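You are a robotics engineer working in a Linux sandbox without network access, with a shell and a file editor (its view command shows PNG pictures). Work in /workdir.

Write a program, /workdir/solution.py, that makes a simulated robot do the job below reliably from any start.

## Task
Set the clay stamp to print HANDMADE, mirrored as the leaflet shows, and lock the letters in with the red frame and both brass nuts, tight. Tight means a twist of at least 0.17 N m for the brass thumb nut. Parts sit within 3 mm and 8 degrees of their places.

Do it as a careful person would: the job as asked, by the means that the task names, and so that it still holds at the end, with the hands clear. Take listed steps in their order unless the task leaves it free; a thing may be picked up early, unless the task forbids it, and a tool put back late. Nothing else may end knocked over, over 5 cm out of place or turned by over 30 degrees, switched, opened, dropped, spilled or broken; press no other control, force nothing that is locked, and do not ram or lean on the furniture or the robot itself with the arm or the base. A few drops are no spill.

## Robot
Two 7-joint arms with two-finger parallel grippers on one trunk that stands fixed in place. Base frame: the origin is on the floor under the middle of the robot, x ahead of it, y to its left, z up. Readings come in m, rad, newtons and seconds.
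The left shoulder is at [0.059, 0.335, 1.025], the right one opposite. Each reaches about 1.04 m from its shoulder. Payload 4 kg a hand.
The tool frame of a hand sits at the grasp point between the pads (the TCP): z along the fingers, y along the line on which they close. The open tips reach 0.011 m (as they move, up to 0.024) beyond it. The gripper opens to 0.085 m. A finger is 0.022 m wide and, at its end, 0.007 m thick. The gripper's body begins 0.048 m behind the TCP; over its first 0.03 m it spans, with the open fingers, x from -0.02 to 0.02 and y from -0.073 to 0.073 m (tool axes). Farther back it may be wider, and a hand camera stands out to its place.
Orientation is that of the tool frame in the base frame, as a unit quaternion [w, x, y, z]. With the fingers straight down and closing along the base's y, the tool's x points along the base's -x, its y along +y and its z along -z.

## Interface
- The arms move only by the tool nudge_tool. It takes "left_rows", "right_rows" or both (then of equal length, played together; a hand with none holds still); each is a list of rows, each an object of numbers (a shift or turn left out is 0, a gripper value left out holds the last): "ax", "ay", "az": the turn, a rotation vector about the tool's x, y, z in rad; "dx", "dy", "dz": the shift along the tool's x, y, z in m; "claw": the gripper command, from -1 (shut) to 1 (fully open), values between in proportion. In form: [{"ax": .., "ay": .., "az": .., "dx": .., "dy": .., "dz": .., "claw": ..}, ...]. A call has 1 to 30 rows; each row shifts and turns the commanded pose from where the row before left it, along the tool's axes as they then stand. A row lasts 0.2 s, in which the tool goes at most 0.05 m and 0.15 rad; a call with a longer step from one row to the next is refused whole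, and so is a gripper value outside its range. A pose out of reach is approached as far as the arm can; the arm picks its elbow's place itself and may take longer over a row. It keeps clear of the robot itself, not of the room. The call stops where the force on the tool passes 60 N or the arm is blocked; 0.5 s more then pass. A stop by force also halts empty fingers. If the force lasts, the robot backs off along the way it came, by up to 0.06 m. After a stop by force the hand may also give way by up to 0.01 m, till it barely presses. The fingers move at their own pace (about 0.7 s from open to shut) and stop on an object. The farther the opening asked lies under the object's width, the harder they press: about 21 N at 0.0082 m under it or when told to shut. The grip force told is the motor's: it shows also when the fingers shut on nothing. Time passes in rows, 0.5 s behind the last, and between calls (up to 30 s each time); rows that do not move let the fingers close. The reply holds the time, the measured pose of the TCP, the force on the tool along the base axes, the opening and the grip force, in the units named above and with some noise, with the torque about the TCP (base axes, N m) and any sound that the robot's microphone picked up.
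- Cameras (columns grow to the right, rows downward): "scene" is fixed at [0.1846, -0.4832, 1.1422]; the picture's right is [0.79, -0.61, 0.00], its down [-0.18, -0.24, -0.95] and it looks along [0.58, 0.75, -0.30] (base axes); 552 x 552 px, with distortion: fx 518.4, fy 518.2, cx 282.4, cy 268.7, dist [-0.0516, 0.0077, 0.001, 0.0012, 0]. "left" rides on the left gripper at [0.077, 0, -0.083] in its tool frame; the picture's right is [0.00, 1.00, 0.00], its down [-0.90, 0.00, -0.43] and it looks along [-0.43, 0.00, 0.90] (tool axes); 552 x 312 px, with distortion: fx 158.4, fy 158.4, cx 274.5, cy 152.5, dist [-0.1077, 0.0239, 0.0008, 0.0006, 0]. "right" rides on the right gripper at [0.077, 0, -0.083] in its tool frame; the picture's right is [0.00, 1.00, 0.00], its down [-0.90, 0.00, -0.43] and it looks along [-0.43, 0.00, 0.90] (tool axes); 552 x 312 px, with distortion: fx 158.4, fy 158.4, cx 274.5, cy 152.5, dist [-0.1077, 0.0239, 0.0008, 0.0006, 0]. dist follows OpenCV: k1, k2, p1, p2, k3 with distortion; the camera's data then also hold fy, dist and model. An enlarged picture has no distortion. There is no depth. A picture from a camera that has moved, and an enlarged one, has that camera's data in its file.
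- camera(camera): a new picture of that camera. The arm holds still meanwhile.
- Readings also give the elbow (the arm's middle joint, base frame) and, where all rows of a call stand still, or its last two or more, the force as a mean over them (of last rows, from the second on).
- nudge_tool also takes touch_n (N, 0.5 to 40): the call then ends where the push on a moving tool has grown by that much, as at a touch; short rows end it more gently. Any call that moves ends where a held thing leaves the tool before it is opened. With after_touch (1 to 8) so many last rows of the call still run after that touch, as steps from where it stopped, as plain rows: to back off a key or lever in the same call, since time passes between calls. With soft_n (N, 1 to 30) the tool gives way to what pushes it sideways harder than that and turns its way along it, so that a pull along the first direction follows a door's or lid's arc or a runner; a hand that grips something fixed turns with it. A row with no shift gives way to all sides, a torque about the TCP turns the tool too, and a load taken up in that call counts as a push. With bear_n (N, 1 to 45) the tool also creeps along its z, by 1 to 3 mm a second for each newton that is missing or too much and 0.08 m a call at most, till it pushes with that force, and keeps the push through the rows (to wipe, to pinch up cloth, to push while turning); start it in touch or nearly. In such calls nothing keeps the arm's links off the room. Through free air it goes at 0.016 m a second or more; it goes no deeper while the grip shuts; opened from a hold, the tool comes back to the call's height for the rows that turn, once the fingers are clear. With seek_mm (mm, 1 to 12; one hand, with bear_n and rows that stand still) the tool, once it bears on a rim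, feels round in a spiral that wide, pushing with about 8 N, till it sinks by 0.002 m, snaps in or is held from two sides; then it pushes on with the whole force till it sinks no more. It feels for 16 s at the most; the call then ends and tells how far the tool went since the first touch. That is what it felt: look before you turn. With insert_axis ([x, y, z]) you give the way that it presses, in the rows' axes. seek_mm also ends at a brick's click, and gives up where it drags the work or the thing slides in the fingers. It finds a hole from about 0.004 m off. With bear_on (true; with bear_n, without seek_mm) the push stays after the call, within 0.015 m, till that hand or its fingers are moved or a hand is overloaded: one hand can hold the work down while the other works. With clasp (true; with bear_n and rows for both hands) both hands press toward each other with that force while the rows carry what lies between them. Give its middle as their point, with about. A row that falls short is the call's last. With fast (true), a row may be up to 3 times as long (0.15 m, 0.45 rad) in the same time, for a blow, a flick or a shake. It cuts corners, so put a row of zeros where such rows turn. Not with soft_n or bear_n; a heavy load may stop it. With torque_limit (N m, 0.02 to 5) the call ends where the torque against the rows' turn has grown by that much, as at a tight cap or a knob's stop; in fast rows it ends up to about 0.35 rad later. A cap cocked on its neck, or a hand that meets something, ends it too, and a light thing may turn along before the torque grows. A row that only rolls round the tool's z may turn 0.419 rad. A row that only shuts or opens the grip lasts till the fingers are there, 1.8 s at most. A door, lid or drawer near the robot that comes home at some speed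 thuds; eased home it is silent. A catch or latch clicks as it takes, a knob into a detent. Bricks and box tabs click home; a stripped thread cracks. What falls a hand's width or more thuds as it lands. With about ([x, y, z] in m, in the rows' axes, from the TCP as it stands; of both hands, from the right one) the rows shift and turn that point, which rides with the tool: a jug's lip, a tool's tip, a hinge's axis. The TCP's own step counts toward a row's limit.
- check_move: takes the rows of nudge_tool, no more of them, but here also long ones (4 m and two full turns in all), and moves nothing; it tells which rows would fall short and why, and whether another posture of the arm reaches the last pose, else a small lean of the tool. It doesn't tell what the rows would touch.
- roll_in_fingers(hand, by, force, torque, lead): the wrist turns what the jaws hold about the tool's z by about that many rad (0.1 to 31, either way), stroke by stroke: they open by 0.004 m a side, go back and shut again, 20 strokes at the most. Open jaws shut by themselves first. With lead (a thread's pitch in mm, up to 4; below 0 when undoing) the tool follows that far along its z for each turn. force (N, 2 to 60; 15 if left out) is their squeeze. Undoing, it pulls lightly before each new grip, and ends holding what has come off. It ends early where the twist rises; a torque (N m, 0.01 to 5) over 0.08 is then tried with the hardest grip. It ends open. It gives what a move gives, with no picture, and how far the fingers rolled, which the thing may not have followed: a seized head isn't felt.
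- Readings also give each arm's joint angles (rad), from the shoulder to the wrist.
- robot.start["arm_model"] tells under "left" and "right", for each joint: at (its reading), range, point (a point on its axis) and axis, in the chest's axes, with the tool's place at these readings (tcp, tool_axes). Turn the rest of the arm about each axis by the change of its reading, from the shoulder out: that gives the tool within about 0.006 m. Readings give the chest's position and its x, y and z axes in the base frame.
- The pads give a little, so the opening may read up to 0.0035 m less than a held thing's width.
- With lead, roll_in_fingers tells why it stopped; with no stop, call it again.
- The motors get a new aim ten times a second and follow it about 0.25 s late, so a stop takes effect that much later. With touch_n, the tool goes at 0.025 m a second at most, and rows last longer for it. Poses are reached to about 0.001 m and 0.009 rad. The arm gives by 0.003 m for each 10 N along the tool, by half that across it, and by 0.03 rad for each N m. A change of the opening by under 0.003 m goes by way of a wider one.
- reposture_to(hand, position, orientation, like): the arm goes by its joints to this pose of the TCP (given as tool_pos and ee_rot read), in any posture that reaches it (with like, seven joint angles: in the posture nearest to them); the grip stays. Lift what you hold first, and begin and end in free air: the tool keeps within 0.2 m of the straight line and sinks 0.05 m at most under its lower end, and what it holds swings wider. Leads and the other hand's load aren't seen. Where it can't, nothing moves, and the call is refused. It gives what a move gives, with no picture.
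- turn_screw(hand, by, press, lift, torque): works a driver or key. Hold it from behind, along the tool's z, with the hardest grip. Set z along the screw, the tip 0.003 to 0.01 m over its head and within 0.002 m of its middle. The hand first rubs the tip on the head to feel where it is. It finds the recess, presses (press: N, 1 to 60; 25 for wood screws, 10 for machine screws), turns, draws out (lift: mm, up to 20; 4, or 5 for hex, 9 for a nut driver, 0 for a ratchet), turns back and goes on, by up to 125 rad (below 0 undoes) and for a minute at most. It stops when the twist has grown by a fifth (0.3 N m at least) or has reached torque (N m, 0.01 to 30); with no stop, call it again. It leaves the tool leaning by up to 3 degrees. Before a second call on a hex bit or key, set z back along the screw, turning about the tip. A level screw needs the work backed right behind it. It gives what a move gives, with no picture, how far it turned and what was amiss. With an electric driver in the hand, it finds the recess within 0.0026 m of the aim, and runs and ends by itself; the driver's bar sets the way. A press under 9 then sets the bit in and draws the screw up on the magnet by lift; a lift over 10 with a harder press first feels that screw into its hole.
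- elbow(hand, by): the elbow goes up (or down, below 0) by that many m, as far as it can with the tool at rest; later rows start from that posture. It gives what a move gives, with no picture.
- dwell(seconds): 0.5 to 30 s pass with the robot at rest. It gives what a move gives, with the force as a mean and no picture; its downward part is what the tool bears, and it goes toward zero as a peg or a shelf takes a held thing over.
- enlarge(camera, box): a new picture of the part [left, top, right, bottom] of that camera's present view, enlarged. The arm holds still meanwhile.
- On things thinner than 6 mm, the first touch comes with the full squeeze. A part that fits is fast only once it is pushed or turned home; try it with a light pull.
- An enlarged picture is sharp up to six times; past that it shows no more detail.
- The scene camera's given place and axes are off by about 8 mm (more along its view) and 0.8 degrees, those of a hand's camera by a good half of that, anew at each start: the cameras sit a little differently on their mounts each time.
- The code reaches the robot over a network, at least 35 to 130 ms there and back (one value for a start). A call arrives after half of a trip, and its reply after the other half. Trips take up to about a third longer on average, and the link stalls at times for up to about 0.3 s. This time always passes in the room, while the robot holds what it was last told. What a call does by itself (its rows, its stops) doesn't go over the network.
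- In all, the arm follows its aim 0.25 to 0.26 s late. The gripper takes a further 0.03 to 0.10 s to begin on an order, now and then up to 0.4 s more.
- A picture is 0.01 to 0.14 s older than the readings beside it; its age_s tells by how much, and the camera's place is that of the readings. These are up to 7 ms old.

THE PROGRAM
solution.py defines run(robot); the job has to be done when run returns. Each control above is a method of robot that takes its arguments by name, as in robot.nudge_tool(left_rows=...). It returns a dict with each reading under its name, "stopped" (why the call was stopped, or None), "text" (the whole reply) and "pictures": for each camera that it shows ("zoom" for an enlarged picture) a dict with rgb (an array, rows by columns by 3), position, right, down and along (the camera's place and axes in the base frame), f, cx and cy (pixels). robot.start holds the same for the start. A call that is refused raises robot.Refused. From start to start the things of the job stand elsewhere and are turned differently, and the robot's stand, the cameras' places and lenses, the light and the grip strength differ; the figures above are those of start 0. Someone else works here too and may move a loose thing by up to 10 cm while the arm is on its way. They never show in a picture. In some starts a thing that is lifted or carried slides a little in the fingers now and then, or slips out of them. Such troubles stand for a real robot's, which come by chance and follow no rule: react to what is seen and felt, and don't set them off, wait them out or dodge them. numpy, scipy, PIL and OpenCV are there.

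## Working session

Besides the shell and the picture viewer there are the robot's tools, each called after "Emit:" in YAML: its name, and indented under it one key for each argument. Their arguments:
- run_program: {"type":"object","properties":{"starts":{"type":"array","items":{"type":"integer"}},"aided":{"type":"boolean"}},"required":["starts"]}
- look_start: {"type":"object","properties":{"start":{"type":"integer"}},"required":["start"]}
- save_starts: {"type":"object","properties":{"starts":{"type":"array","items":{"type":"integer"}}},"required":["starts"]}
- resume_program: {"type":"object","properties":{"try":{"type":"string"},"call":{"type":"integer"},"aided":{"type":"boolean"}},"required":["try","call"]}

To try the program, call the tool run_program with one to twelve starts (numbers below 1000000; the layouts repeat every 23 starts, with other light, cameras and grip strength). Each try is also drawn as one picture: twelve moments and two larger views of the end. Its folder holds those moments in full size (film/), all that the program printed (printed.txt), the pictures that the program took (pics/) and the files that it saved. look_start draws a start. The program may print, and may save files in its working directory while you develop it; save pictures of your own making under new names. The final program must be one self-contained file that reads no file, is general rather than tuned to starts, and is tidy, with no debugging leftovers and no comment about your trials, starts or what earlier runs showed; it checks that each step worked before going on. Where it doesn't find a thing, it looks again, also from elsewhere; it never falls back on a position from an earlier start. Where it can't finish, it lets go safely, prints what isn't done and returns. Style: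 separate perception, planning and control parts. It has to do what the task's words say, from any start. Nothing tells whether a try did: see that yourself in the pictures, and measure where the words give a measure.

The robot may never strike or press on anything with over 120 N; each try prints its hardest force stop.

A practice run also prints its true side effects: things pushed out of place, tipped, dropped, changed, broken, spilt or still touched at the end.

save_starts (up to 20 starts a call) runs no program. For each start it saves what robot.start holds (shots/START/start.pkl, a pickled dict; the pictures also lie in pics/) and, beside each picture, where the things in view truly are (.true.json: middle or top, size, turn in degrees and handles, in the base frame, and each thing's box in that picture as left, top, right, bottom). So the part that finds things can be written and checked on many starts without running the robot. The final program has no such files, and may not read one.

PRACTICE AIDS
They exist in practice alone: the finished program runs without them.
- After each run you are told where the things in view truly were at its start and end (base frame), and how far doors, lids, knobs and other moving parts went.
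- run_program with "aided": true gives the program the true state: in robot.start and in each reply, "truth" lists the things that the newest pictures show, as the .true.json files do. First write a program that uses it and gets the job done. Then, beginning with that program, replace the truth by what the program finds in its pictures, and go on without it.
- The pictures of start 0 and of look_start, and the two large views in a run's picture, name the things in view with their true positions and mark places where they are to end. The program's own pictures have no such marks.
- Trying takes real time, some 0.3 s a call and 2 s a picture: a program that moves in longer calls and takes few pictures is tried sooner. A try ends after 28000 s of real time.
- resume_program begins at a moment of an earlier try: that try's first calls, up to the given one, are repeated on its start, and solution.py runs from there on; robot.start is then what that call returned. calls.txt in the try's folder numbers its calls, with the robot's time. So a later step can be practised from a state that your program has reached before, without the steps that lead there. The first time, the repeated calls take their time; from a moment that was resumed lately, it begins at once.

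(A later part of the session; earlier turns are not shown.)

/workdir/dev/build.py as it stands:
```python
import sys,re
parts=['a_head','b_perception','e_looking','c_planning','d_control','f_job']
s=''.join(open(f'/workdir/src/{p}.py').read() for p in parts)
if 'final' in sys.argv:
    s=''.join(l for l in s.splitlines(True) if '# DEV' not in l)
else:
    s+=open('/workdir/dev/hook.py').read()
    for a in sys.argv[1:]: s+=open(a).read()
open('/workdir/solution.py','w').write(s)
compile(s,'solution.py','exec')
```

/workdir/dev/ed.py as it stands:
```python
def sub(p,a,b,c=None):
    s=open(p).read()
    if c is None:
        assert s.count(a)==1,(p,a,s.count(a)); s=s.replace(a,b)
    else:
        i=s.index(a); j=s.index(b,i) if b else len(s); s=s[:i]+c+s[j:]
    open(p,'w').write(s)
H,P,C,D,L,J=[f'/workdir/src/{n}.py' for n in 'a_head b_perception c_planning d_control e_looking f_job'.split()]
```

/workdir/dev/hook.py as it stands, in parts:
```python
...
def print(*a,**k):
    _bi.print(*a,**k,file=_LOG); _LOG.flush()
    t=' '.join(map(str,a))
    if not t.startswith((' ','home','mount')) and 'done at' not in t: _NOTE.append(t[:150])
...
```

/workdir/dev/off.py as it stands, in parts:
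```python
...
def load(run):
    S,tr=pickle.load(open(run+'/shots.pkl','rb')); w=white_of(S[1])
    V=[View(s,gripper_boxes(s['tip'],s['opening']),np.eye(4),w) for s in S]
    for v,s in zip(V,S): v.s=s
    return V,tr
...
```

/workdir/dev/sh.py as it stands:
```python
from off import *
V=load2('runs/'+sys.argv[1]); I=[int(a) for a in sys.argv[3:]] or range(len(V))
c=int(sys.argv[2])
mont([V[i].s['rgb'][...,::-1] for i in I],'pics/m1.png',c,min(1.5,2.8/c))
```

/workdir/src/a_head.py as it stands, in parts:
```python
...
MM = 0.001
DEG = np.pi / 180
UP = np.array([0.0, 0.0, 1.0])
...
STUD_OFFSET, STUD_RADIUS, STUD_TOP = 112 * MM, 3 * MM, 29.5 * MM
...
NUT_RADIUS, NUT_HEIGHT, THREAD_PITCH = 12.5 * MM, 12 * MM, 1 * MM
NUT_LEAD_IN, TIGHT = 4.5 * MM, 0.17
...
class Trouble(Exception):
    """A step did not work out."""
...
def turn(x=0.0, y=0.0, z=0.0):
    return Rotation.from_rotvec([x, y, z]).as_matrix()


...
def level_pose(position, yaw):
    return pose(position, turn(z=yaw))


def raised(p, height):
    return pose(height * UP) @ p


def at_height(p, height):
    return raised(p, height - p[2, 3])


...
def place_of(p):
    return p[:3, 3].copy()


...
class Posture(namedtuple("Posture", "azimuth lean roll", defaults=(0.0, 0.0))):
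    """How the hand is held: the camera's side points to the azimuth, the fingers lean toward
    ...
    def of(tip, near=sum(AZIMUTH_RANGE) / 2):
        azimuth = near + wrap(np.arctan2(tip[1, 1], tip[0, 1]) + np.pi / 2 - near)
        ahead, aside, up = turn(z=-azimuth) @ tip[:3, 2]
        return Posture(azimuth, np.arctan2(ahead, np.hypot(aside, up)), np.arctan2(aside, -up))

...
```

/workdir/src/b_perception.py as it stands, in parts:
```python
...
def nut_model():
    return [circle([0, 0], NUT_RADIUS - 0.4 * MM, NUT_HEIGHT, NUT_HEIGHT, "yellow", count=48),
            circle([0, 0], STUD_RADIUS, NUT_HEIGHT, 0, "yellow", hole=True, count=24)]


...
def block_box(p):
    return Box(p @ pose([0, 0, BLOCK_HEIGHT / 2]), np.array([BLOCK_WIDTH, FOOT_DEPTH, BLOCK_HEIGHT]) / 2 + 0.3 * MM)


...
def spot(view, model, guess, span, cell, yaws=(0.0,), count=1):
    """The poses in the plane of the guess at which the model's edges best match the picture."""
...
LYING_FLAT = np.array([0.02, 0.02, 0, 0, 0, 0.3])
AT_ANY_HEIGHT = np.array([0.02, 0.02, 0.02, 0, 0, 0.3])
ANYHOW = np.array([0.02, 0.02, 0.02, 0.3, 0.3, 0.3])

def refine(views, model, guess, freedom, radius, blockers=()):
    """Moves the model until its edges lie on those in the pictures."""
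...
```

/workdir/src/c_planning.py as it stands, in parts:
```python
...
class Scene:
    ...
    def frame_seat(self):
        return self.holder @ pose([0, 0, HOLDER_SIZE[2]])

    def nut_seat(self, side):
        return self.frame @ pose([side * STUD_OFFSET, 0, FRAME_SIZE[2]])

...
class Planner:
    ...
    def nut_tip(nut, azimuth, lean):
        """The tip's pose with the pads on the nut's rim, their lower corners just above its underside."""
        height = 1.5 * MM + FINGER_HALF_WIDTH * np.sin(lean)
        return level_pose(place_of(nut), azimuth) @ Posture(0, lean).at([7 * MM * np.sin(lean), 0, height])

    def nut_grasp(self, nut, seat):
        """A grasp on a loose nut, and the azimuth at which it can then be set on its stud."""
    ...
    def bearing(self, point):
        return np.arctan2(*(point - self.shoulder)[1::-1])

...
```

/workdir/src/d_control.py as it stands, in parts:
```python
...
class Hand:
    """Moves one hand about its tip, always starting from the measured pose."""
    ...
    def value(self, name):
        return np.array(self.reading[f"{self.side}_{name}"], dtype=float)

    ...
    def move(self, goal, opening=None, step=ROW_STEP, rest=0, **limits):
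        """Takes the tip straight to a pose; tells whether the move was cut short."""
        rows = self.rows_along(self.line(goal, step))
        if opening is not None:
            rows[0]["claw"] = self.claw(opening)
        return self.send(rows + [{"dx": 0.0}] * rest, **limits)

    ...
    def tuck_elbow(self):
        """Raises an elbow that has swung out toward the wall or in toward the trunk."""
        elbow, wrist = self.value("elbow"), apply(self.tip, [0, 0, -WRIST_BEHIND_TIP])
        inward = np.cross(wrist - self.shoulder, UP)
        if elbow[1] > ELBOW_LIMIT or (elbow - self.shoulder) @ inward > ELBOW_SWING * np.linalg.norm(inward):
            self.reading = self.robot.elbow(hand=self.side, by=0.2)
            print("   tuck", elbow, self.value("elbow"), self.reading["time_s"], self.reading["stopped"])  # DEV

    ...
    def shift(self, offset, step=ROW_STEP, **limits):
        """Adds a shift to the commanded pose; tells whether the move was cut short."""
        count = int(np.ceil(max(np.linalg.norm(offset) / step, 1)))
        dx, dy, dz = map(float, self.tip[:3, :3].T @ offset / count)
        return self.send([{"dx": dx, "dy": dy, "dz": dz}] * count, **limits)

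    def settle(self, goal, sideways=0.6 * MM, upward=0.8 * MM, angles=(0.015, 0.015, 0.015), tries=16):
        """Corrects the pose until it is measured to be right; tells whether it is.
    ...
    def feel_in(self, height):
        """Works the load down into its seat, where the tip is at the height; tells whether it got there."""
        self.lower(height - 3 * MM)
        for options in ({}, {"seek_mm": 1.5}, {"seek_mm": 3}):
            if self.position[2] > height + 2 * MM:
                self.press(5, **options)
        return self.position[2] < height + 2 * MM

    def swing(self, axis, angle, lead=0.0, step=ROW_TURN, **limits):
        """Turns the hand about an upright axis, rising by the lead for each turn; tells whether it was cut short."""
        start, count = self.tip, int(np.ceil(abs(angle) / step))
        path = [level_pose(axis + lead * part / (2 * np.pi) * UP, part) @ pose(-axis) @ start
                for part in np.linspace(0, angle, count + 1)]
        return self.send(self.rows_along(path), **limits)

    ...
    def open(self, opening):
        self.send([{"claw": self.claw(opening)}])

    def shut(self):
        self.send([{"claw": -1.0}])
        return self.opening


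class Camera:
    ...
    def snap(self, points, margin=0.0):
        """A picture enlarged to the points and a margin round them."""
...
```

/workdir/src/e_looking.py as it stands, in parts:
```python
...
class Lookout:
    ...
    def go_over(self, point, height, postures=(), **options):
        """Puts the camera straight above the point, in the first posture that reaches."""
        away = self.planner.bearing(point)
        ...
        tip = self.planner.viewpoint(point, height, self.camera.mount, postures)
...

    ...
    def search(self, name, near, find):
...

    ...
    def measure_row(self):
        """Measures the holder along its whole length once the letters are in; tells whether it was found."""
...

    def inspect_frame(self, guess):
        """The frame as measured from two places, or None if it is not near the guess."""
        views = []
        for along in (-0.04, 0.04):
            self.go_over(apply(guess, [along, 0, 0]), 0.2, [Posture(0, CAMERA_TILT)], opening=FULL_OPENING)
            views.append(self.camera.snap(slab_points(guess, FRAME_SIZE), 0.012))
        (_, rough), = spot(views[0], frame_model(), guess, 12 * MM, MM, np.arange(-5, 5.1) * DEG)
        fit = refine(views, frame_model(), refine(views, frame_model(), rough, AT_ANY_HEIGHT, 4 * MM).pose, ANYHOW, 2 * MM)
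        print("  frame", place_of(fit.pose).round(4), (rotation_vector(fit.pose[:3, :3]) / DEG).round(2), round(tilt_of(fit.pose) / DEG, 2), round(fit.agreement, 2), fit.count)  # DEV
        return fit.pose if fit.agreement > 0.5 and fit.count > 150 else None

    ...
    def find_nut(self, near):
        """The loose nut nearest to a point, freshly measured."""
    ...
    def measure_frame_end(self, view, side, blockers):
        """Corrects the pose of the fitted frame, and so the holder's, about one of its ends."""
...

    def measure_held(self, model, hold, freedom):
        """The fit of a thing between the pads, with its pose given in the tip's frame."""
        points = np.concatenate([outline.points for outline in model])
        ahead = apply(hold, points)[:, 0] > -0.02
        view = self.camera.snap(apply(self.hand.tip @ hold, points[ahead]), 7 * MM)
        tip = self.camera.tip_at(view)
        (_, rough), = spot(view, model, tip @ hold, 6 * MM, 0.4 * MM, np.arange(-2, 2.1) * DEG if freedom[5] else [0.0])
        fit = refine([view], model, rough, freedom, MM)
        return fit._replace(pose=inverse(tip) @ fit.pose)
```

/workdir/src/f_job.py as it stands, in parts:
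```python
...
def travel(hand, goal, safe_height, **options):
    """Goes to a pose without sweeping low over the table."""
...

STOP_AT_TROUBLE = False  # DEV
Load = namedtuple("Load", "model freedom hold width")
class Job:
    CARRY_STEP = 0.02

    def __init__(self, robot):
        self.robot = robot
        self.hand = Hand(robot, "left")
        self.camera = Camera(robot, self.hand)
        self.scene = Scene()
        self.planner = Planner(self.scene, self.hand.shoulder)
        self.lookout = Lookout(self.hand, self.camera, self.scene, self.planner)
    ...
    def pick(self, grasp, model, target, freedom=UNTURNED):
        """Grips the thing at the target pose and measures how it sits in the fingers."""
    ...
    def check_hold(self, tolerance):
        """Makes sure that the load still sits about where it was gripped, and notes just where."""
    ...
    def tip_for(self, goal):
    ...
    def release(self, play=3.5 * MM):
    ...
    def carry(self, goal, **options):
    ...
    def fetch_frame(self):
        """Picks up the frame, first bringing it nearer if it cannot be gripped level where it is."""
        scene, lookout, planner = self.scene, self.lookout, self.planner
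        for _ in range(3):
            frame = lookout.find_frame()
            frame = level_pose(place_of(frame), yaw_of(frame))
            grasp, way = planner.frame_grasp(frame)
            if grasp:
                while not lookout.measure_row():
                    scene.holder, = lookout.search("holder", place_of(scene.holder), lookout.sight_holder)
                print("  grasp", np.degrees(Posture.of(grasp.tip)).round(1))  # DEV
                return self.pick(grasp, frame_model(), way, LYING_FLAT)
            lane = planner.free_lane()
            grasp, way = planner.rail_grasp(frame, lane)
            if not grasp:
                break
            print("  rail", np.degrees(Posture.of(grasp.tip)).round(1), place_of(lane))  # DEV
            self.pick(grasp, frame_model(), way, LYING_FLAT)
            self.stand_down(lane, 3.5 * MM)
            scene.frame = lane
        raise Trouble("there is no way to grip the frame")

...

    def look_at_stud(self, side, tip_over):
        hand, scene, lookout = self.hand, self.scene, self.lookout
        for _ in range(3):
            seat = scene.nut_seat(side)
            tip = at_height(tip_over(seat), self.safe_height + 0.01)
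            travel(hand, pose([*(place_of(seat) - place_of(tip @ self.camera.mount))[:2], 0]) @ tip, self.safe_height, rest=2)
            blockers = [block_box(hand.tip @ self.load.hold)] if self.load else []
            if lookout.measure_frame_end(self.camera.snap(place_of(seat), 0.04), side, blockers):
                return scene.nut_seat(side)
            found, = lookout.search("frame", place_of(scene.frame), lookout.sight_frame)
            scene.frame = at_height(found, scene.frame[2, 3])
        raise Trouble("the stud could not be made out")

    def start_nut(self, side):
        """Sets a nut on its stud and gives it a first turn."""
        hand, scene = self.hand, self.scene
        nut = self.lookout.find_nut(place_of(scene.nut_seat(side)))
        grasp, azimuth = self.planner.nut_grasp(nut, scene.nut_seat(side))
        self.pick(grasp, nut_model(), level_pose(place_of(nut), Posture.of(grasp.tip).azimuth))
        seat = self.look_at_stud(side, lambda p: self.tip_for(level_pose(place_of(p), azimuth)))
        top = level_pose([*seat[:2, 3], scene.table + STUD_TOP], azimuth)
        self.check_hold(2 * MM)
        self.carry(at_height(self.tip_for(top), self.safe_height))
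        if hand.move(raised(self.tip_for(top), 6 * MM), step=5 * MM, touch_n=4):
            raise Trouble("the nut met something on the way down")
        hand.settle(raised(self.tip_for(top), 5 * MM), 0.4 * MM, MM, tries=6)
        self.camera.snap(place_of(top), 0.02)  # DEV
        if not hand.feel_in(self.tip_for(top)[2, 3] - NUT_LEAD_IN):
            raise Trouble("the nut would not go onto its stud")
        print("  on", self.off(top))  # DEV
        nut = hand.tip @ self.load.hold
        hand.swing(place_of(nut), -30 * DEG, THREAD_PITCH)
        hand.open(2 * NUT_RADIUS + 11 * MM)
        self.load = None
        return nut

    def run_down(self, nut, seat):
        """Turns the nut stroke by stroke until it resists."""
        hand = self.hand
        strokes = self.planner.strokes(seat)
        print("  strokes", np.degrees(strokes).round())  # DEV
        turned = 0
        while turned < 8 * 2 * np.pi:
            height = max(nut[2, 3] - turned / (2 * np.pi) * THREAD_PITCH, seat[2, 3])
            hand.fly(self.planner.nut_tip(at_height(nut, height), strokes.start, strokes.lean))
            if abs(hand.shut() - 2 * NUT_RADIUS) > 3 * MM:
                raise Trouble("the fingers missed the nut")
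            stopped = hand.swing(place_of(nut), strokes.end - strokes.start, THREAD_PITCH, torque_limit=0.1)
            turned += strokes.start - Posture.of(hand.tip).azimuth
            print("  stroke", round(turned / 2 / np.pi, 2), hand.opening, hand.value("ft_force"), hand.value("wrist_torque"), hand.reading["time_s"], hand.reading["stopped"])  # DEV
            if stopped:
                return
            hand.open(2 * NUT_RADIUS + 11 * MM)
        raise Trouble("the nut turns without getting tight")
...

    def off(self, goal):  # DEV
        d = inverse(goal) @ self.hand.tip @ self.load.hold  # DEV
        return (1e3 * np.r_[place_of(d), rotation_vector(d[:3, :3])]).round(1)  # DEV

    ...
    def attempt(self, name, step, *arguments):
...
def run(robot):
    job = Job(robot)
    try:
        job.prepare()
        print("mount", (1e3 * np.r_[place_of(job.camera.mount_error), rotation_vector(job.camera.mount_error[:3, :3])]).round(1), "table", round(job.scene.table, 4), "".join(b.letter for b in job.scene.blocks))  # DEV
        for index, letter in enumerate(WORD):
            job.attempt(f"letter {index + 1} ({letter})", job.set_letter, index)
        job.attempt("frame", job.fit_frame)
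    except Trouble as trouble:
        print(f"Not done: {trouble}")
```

```bash
cd /workdir && cat runs/024_start9/log.txt | grep -v -E '^(left|right|chest)_? ?' | cut -c1-160 | tail -n +16
```

```text
   [7 measure_held 365.8]
  slide [-0.65  0.14] -4.9 0.98 0.042
   [8 measure_held 374.0]
  slide [-0.02 -0.04] 0.1 0.99 0.042
   [9 fit_frame 386.9]
  hover True [ 0.3 -0.3 25.4  0.   0.7 -2.7]
  end [ 0.3  0.2  1.   0.   0.7 -2.7]
   [10 inspect_frame 398.6]
   [11 inspect_frame 400.1]
  frame [0.7499 0.1119 0.7527] [ -0.08  -0.09 -81.1 ] 0.12 0.82 530
frame: done at 400 s
   [12 find_nut 402.5]
  nut [ 0.7196 -0.1221  0.74  ] 0.98 1.0
   [13 measure_held 409.8]
  slide [-0.11 -0.01] -0.0 0.49 0.0247
   [14 look_at_stud 414.8]
  end [-0.1 -0.3  0. ] -81.08 0.94 1.0 75
   [15 measure_held 414.8]
  slide [0.53 0.45] -0.0 0.46 0.0247
   [16 start_nut 420.3]
  press {}  None 0.7742 [-3.2  1.2  5.3]
  press {'seek_mm': 1.5}  [-0.001, 0.0007, -0.0043] 0.7701 [3.4 0.6 4.7]
  on [  0.1   0.3  -5.8  -3.2 -17.7 -19.2]
  strokes [   0.  131. -169.]
  stroke 0.84 0.0246 [ 0.5 -0.8 -1.6] [ 0.03 -0.05  0.02] 462.1 None
  stroke 1.67 0.0245 [ 0.4 -0.6  0.5] [-0.04 -0.02  0.  ] 489.3 None
  stroke 2.5 0.0243 [-0.6 -0.1 -1.2] [ 0.02 -0.02 -0.01] 516.2 None
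  stroke 3.34 0.0244 [-0.6 -0.8 -3.2] [ 0.   -0.01 -0.01] 542.6 None
  stroke 4.17 0.0239 [0.8 1.6 0.2] [ 0.   -0.05  0.  ] 568.2 None
  stroke 5.01 0.0239 [ 1.6  0.  -1.6] [ 0.03 -0.01 -0.04] 593.8 None
  stroke 5.84 0.0238 [1.2 2.3 0.3] [0.01 0.01 0.  ] 619.5 None
  stroke 5.96 0.0239 [ 1.   0.3 -0.1] [ 0.04 -0.01 -0.07] 636.7 stopped in row 7 (left hand): the torque grew by the amount asked; the commanded pose is now the
   [17 _main 636.7]
  step 86.11 0.049 [-0.01 -0.01  0.05] [ 0.6  0.3 -0.2] 0.0239 22.0
  step 84.89 0.06 [0.   0.   0.06] [-0.5 -0.4  0.1] 0.0239 22.2
  step 84.0 0.02 [0.01 0.01 0.02] [ 0.1 -0.3  0.4] 0.0239 21.7
  step 83.1 0.08 [0.04 0.04 0.08] [-0.3  0.   0. ] 0.0239 21.4
  step 82.13 0.02 [ 0.04 -0.01  0.02] [ 0.1  0.8 -0.2] 0.0239 21.9
  step 81.08 0.069 [ 0.07 -0.01  0.07] [ 0.5 -1.1  0. ] 0.0239 21.8
  step 80.02 0.099 [-0.01 -0.02  0.1 ] [0.5 0.  0.9] 0.0239 22.1
  step 79.13 0.049 [0.06 0.07 0.05] [0.9 0.4 0. ] 0.0239 21.8
  step 77.98 0.129 [-0.05  0.01  0.13] [ 0.7 -0.4 -0.5] 0.0239 22.1
  step 77.18 0.09 [0.03 0.05 0.09] [-0.3  0.2  0.6] 0.0239 21.4
  step 76.19 0.14 [-0.05  0.07  0.14] [-0.4 -0.4  0.3] 0.0239 21.9
  step 75.21 0.14 [-0.03 -0.04  0.14] [ 0.  -0.1 -0.6] 0.0244 21.8
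  step 74.15 0.11 [0.04 0.02 0.11] [0.4 0.3 0.2] 0.0244 21.6
  step 73.33 0.1 [0.09 0.03 0.1 ] [0.4 0.9 0.4] 0.0244 22.2
  time_s: 655.8
   [18 _main 655.8]
  step 73.58 -0.02 [-0.02  0.02 -0.02] [0.2 0.5 0.9] 0.0244 21.7
  step 74.73 -0.072 [ 0.03  0.07 -0.07] [ 1.8  0.6 -0.8] 0.024 21.9
  step 75.62 -0.05 [-0.06 -0.03 -0.05] [ 0.1 -0.2  0.6] 0.024 22.3
  step 76.6 -0.071 [ 0.03  0.02 -0.07] [ 0.6 -0.4  0. ] 0.024 22.2
  step 77.66 -0.131 [ 0.02  0.02 -0.13] [ 0.7 -0.5  0.6] 0.024 22.1
  step 78.55 -0.089 [ 0.01 -0.01 -0.09] [-0.8  0.1  0.5] 0.024 21.9
  step 79.61 -0.09 [ 0.    0.03 -0.09] [-0.3 -0.5 -0.1] 0.024 21.9
  step 80.76 -0.081 [-0.03  0.03 -0.08] [ 1.1  0.6 -0.2] 0.024 21.7
  step 81.56 -0.049 [-0.02  0.01 -0.05] [-0.5  1.4 -0.8] 0.024 22.0
  step 82.46 -0.05 [ 0.   -0.01 -0.05] [-0.1  0.5  0.3] 0.024 22.1
  step 83.68 -0.07 [ 0.08  0.03 -0.07] [-0.3  0.2 -0.2] 0.024 21.9
  step 84.89 -0.061 [ 0.01  0.02 -0.06] [0.7 0.  0.4] 0.024 22.3
  step 85.79 -0.019 [-0.02  0.03 -0.02] [-0.7  0.  -0.5] 0.024 21.4
  step 86.76 -0.05 [ 0.01  0.01 -0.05] [-0.2 -0.5  0.6] 0.024 21.9
   [19 _main 675.0]
  step 85.54 0.07 [-0.03 -0.04  0.07] [ 0.  -0.9  0.1] 0.024 21.9
  step 84.08 0.04 [ 0.   -0.03  0.04] [-0.1  0.1  0.5] 0.024 22.0
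  step 82.71 0.069 [0.04 0.01 0.07] [0.5 0.1 0.5] 0.024 21.9
  step 81.08 0.091 [ 0.07 -0.01  0.09] [-1.3  0.4  0.8] 0.024 21.8
  step 79.61 0.04 [-0.03 -0.05  0.04] [-0.2 -0.6 -0.5] 0.024 21.9
  step 78.23 0.11 [0.08 0.09 0.11] [ 0.   0.1 -0.6] 0.024 21.7
  step 76.76 0.059 [ 0.01 -0.01  0.06] [ 0.7 -0.2  0.2] 0.024 22.0
  step 75.21 0.15 [-0.07 -0.03  0.15] [-0.3 -0.2  1. ] 0.024 22.4
  step 73.74 0.13 [-0.04 -0.01  0.13] [ 0.1 -0.5  0. ] 0.0245 21.6
  step 72.27 0.162 [-0.05 -0.02  0.16] [-1.4  0.6  1.6] 0.0245 21.7
  step 70.62 0.11 [-0.07 -0.08  0.11] [-0.4 -0.6  0.4] 0.0245 22.1
  step 69.38 0.2 [-0.02  0.    0.2 ] [-0.3 -0.4  0.8] 0.0245 21.9
  step 67.67 0.18 [-0.05 -0.1   0.18] [ 0.2 -0.1 -0.1] 0.0245 22.0
  step 66.17 0.118 [0.02 0.07 0.12] [ 1.1 -0.8  0.1] 0.0245 21.5
   [20 _main 694.1]
   [21 _main 696.1]
   [22 wide_view 699.7]
   [23 wide_view 701.9]
   [24 wide_view 706.3]
   [25 wide_view 708.4]
   [26 find_nut 711.3]
  nut [0.65   0.2912 0.74  ] 0.98 1.0
   [27 measure_held 717.5]
  slide [0.33 0.18] 0.0 0.54 0.025
   [28 look_at_stud 722.1]
  end [-0.8 -0.   0. ] -81.17 0.79 1.0 62
   [29 measure_held 722.1]
  slide [-0.17  0.25] 0.0 0.48 0.025
   [30 start_nut 730.8]
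  on [-0.   0.1 -4.9 -3.  -2.9  2. ]
  strokes [ 20.  30. -80.]
  stroke 0.31 0.0247 [-2.8 -0.4  1.2] [0.03 0.04 0.  ] 745.5 None
  stroke 0.61 0.0249 [-4.   2.8  2.3] [0.03 0.05 0.05] 756.0 None
  stroke 0.92 0.0247 [-1.3 -1.9  0.4] [-0.02  0.07  0.01] 766.8 None
  stroke 1.23 0.0246 [-5.5  0.7  2. ] [ 0.01  0.16 -0.01] 777.2 None
  stroke 1.53 0.0245 [-2.2  1.1 -0.6] [ 0.07 -0.01  0.02] 789.0 None
  stroke 1.84 0.0245 [-2.5  0.4 -0.2] [0.01 0.05 0.  ] 799.5 None
  stroke 2.14 0.0248 [-4.4  3.3  2.6] [0.11 0.17 0.01] 811.5 None
  stroke 2.45 0.0249 [-0.7 -0.1 -2.3] [-0.02 -0.04 -0.04] 823.4 None
  stroke 2.76 0.0242 [-2.7 -0.5  0.2] [-0.02 -0.02  0.02] 834.4 None
  stroke 3.06 0.025 [-1.5  0.4  0.3] [ 0.02 -0.01 -0.03] 845.2 None
  stroke 3.37 0.0246 [-1.3  0.2  0.1] [0. 0. 0.] 855.8 None
  stroke 3.67 0.0245 [-4.6  1.7 -0.1] [ 0.08  0.15 -0.04] 866.8 None
  stroke 3.98 0.0249 [-3.8  1.2  0. ] [ 0.02 -0.09 -0.03] 877.5 None
  stroke 4.29 0.0245 [-2.8 -1.  -0.5] [-0.02  0.05 -0.03] 889.1 None
  stroke 4.59 0.0245 [-3.2 -0.3 -0.4] [-0.03  0.05  0.02] 900.3 None
  stroke 4.9 0.0247 [-2.1  2.1 -0.6] [0.04 0.01 0.  ] 911.3 None
  stroke 5.2 0.0244 [-2.9 -1.9  2.6] [-0.03  0.04 -0.03] 922.2 None
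  stroke 5.51 0.0248 [-4.5 -0.9  1.5] [-0.02  0.2   0.  ] 933.7 None
  stroke 5.82 0.0246 [-3.  -0.5 -0.1] [-0.03  0.14  0.02] 944.0 None
  stroke 6.01 0.0242 [-1.3  0.5 -1.1] [-0.01 -0.06 -0.12] 953.7 stopped in row 11 (left hand): the torque grew by the amount asked; the commanded pose is now th
   [31 _main 953.7]
  step -40.23 0.095 [-0.01  0.08  0.09] [-0.2 -1.   0.5] 0.0242 21.9
  step -41.11 0.107 [-0.09  0.    0.11] [0.2 0.5 0.4] 0.0242 22.0
  step -42.22 0.139 [-0.13  0.08  0.14] [ 0.4  0.  -0.2] 0.0241 21.5
  step -43.1 0.119 [-0.06  0.04  0.12] [-0.3  0.3 -0.8] 0.0241 21.9
  step -44.23 0.185 [-0.12  0.02  0.18] [-0.4 -0.9  0.7] 0.0241 21.7
  step -44.9 0.131 [-0.12  0.11  0.13] [-0.2 -0.1 -0.2] 0.0241 22.4
  step -46.08 0.13 [-0.02  0.07  0.13] [ 0.4 -0.3 -0.6] 0.0241 21.9
  step -47.24 0.105 [ 0.05 -0.06  0.1 ] [-1.  -0.6  0.5] 0.0241 21.9
  step -48.04 0.12 [-0.09  0.07  0.12] [ 0.2 -0.2  0. ] 0.0241 22.1
  step -49.35 0.132 [ 0.02 -0.02  0.12] [-1.  -2.1  0.7] 0.025 21.7
  step -50.14 0.163 [-0.1   0.11  0.16] [ 0.2 -0.8 -0.3] 0.025 21.7
  step -50.94 0.126 [0.01 0.07 0.12] [-0.2 -1.3  0.1] 0.025 21.8
  step -52.37 0.126 [ 0.01 -0.06  0.12] [-1.1 -0.7  0.7] 0.025 22.1
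  step -53.15 0.107 [-0.04  0.07  0.11] [ 0.4  0.4 -0.7] 0.025 21.8
  time_s: 972.9
   [32 _main 972.9]
  step -52.52 -0.046 [-0.09  0.08 -0.05] [-0.4 -0.6  0.4] 0.025 21.2
  step -51.61 0.012 [-0.08  0.07  0.01] [-0.5  0.   0.3] 0.025 21.5
  step -50.56 0.001 [-0.09  0.11  0.  ] [ 0.5 -0.6 -0.9] 0.025 21.4
  step -49.7 -0.018 [-0.01  0.   -0.02] [ 0.5 -1.  -0.2] 0.025 22.0
  step -48.67 -0.03 [ 0.02 -0.04 -0.03] [ 0.3 -0.3  0.6] 0.0242 22.0
  step -47.55 -0.025 [-0.03  0.02 -0.03] [-0.3 -0.9  0.3] 0.0242 21.9
  step -46.47 -0.037 [-0.02  0.04 -0.04] [-0.1 -0.7 -0.5] 0.0242 22.0
  step -45.58 -0.107 [ 0.05 -0.04 -0.11] [-0.8 -0.2  1. ] 0.0242 22.2
  step -44.7 -0.089 [ 0.01  0.02 -0.09] [-0.8  0.3  0.4] 0.0242 21.9
  step -43.69 -0.061 [-0.03  0.02 -0.06] [-0.2  0.3  0.2] 0.0241 22.3
  step -42.69 -0.142 [ 0.01  0.04 -0.14] [ 1.5 -0.5 -1. ] 0.0241 21.5
  step -41.59 -0.096 [ 0.15 -0.03 -0.1 ] [ 0.1 -0.9  0. ] 0.0241 21.6
  step -40.75 -0.141 [ 0.   -0.1  -0.14] [-0.2  0.3 -0.3] 0.0243 22.0
  step -39.63 -0.183 [-0.04 -0.03 -0.18] [ 0.1  0.6 -0.8] 0.0243 21.7
   [33 _main 992.0]
  step -40.71 0.154 [ 0.11 -0.02  0.15] [ 0.3 -1.1  0. ] 0.0237 21.7
  step -42.12 0.124 [ 0.07 -0.02  0.12] [-1.2 -0.2  0.4] 0.0237 21.6
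  step -43.37 0.133 [-0.04  0.02  0.13] [-0.6 -0.3  0.2] 0.0243 22.0
  step -45.28 0.1 [0.04 0.   0.1 ] [ 0.2 -0.1 -0.5] 0.0243 21.4
  step -46.43 0.221 [0.02 0.   0.22] [-0.8  0.4  0.8] 0.0243 21.9
  step -48.12 0.22 [-0.04  0.07  0.22] [ 0.5 -0.4 -0.9] 0.0243 21.3
  step -49.54 0.2 [ 0.06 -0.04  0.2 ] [ 0.5 -0.4  0.3] 0.025 22.0
  step -51.22 0.102 [ 0.02 -0.08  0.1 ] [-1.7  0.9 -0.9] 0.025 21.7
  step -52.5 0.152 [ 0.05 -0.06  0.15] [-0.9  0.1 -0.1] 0.025 22.1
  step -54.24 0.175 [-0.13  0.07  0.17] [ 0.3 -1.6 -0.2] 0.025 21.4
  step -55.55 0.134 [-0.06  0.06  0.13] [-1.  -0.2  1. ] 0.025 22.0
  step -57.27 0.107 [ 0.03 -0.06  0.1 ] [-0.3 -1.6  0. ] 0.025 22.0
  step -58.74 0.132 [-0.04 -0.01  0.13] [ 0.2 -0.7  0.4] 0.025 22.5
  step -60.1 0.066 [ 0.06 -0.05  0.06] [-0.6 -1.1 -0.3] 0.025 21.7
   [34 _main 1011.2]
   [35 _main 1013.2]
```

```bash
cd /workdir && python3 dev/sh.py 024_start9 2 17 18 19 20 31 32 33 34
```

```text
(no output)
```

View /workdir/pics/m1.png

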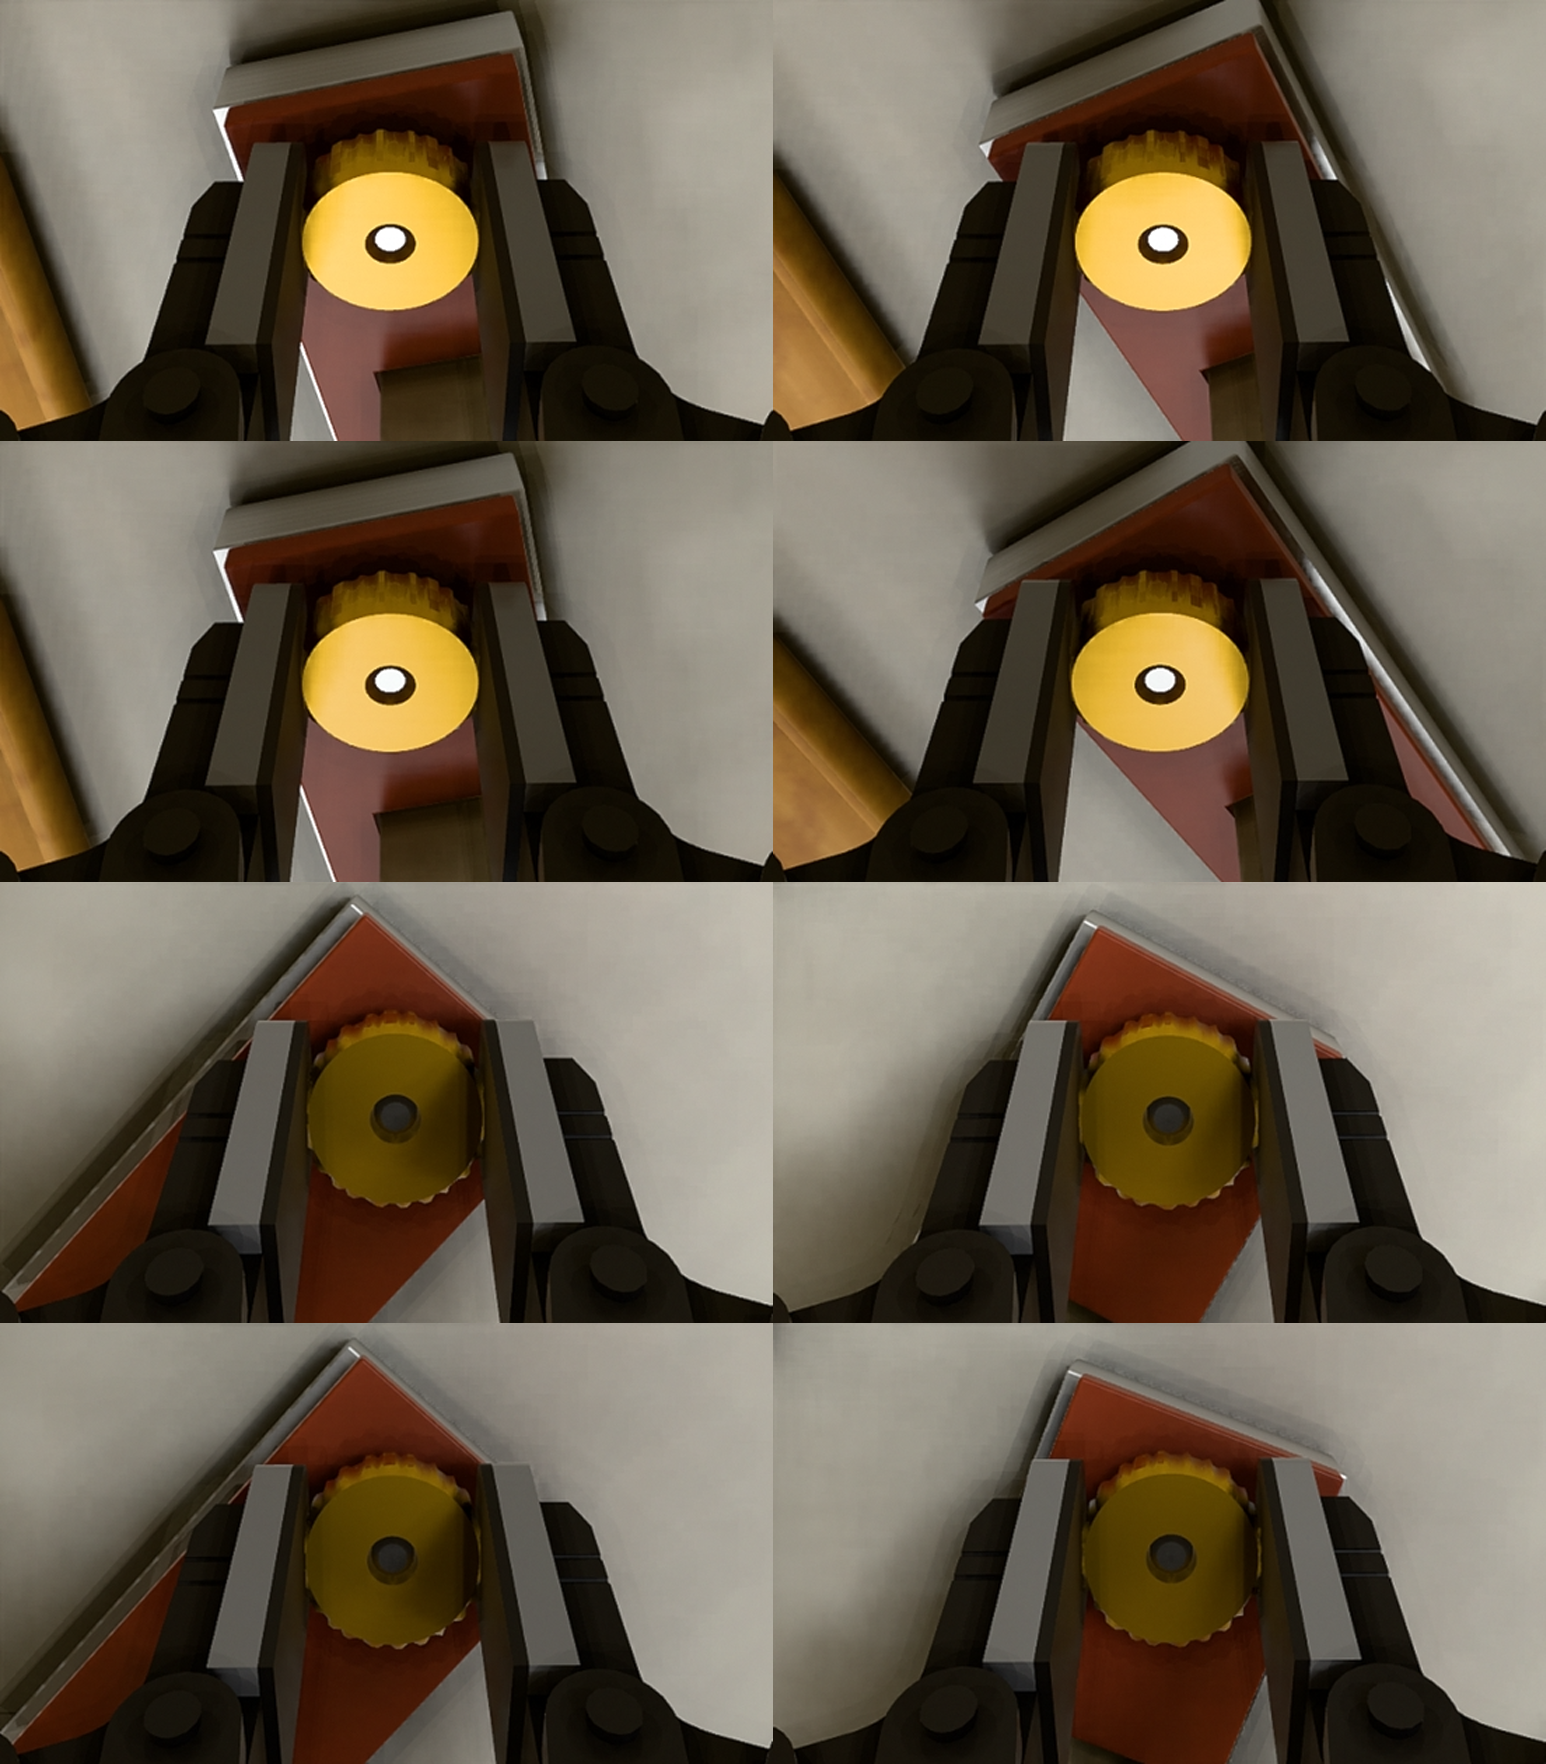

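```bash
cd /workdir && cat > /tmp/e.py <<'EOF'
import sys; sys.path.insert(0,'dev')
from ed import *
sub(P,'AT_ANY_HEIGHT = np.array([0.02, 0.02, 0.02, 0, 0, 0.3])','AT_ANY_HEIGHT = np.array([0.02, 0.02, 0.02, 0, 0, 0.3])\nFLOATING = np.array([0.02, 0.02, 0.02, 0, 0, 0])')
sub(L,'    def measure_held(self','    def measure_held(self',c='''    def find_stud(self, side, postures=(), hold=None):
        """Looks straight down on a stud of the framed holder and measures where it is; returns the view."""
        scene = self.scene
        for _ in range(3):
            self.go_over(place_of(scene.nut_seat(side)), 0.18, postures)
            view = self.camera.snap(place_of(scene.nut_seat(side)), 0.04)
            if self.measure_frame_end(view, side, [] if hold is None else [block_box(self.hand.tip @ hold)]):
                return view
            scene.holder, = self.search("holder", place_of(scene.holder), self.sight_holder)
            scene.frame = scene.frame_seat()
        raise Trouble("the stud could not be made out")

    def nut_on_stud(self, side):
        """The pose of the nut on a stud, or None if the stud is bare."""
        views = [self.find_stud(side)]
        seat = self.scene.nut_seat(side)
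        (score, rough), = spot(views[0], nut_model(), raised(seat, 3 * MM), 3 * MM, 0.5 * MM)
        print("  stud", round(score, 2))  # DEV
        if score < 0.4:
            return None
        back = turn(z=self.planner.bearing(place_of(seat))) @ [-0.06, 0, 0]
        self.go_over(place_of(seat) + back, 0.17)
        views.append(self.camera.snap(place_of(seat), 0.03))
        fit = refine(views, nut_model(), refine(views, nut_model(), rough, FLOATING, 3 * MM).pose, FLOATING, 1.5 * MM)
        print("  nut on stud", (1e3 * (place_of(fit.pose) - place_of(seat))).round(1), round(fit.agreement, 2))  # DEV
        return fit.pose

''')
sub(J,'    def look_at_stud(self','    def off(self',c='''    def start_nut(self, side):
        """Sets a loose nut on a stud and gives it a first turn."""
        hand, scene = self.hand, self.scene
        nut = self.lookout.find_nut(place_of(scene.nut_seat(side)))
        grasp, azimuth = self.planner.nut_grasp(nut, scene.nut_seat(side))
        self.pick(grasp, nut_model(), level_pose(place_of(nut), Posture.of(grasp.tip).azimuth))
        self.lookout.find_stud(side, [Posture.of(grasp.tip)._replace(azimuth=azimuth)], self.load.hold)
        top = level_pose([*scene.nut_seat(side)[:2, 3], scene.table + STUD_TOP], azimuth)
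        self.check_hold(2 * MM)
        self.carry(at_height(self.tip_for(top), self.safe_height))
        if hand.move(raised(self.tip_for(top), 6 * MM), step=5 * MM, touch_n=4):
            raise Trouble("the nut met something on the way down")
        hand.settle(raised(self.tip_for(top), 5 * MM), 0.4 * MM, MM, tries=6)
        if not hand.feel_in(self.tip_for(top)[2, 3] - NUT_LEAD_IN):
            raise Trouble("the nut would not go onto its stud")
        print("  on", self.off(top))  # DEV
        hand.swing(place_of(hand.tip @ self.load.hold), -30 * DEG, THREAD_PITCH)
        self.release(self.NUT_PLAY)

    def turn_nut(self, nut, strokes, angle, step, twist):
        """Grips a nut, turns it by up to the angle and lets go; tells whether it met the twist."""
        hand = self.hand
        hand.tuck_elbow()
        if hand.move(self.planner.nut_tip(nut, strokes.start, strokes.lean)) or abs(hand.shut() - 2 * NUT_RADIUS) > 3 * MM:
            raise Trouble("the fingers missed the nut")
        a0 = Posture.of(hand.tip).azimuth  # DEV
        stopped = hand.swing(place_of(nut), -angle, THREAD_PITCH, step, torque_limit=twist)
        print("  stroke", twist, round((a0 - Posture.of(hand.tip).azimuth) / DEG, 1), hand.opening, hand.value("ft_force"), hand.value("wrist_torque"), hand.value("grip_force"), hand.reading["time_s"], str(hand.reading["stopped"])[:60])  # DEV
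        hand.open(2 * (NUT_RADIUS + self.NUT_PLAY))
        return stopped

    def reach_round_nut(self, nut, strokes):
        tip = self.planner.nut_tip(nut, strokes.start, strokes.lean)
        travel(self.hand, at_height(tip, self.safe_height), self.safe_height, opening=2 * (NUT_RADIUS + self.NUT_PLAY))
        if self.hand.move(tip, step=5 * MM, touch_n=4):
            raise Trouble("the fingers met something on the way down")

    def run_down(self, nut, seat):
        """Turns a nut stroke by stroke until it resists."""
        strokes = self.planner.strokes(seat)
        print("  strokes", np.degrees(strokes).round())  # DEV
        self.reach_round_nut(nut, strokes)
        sweep = strokes.start - strokes.end
        for turned in np.arange(0, 8 * 2 * np.pi, sweep):
            height = max(nut[2, 3] - turned / (2 * np.pi) * THREAD_PITCH, seat[2, 3])
            if self.turn_nut(at_height(nut, height), strokes, sweep, Hand.ROW_TURN, 0.1):
                return
        raise Trouble("the nut turns without getting tight")

    def fit_nut(self, side):
        nut = self.lookout.nut_on_stud(side)
        if nut is None:
            self.start_nut(side)
            nut = self.lookout.nut_on_stud(side)
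        if nut is None:
            raise Trouble("the nut is not on its stud")
        self.scene.nuts_on.add(side)
        self.run_down(nut, self.scene.nut_seat(side))

    def tighten_nut(self, side):
        nut = self.lookout.nut_on_stud(side)
        strokes = self.planner.strokes(nut)
        self.reach_round_nut(nut, strokes)
        self.camera.snap(place_of(nut), 0.03)
        for twist in (0.14, 0.17, 0.2, 0.22, 0.24, 0.27, 0.3):
            met = self.turn_nut(nut, strokes, 45 * DEG, 1.5 * DEG, twist)
            self.camera.snap(place_of(nut), 0.03)
            if not met:
                break

''')
sub(J,'    CARRY_STEP = 0.02','    CARRY_STEP, NUT_PLAY = 0.02, 5.5 * MM')
sub(J,'''        job.attempt("frame", job.fit_frame)
''','''        job.attempt("frame", job.fit_frame)
        for side, name in ((-1, "left"), (1, "right")):
            job.attempt(f"{name} nut", job.fit_nut, side)
        for side, name in ((-1, "left"), (1, "right")):
            job.attempt(f"tightening the {name} nut", job.tighten_nut, side)
        job.hand.shift(0.1 * UP)
''')
sub(J,'''                while not lookout.measure_row():
                    scene.holder, = lookout.search("holder", place_of(scene.holder), lookout.sight_holder)
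''','''                lookout.find_row()
''')
sub(L,'    def inspect_frame(self','    def inspect_frame(self',c='''    def find_row(self):
        for _ in range(3):
            if self.measure_row():
                return
            self.scene.holder, = self.search("holder", place_of(self.scene.holder), self.sight_holder)
        raise Trouble("the row of letters could not be made out")

''')
EOF
python3 /tmp/e.py; sed -i 's/^STOP_AT_TROUBLE = False/STOP_AT_TROUBLE = True/' src/f_job.py; python3 dev/build.py
```

```text
(no output)
```

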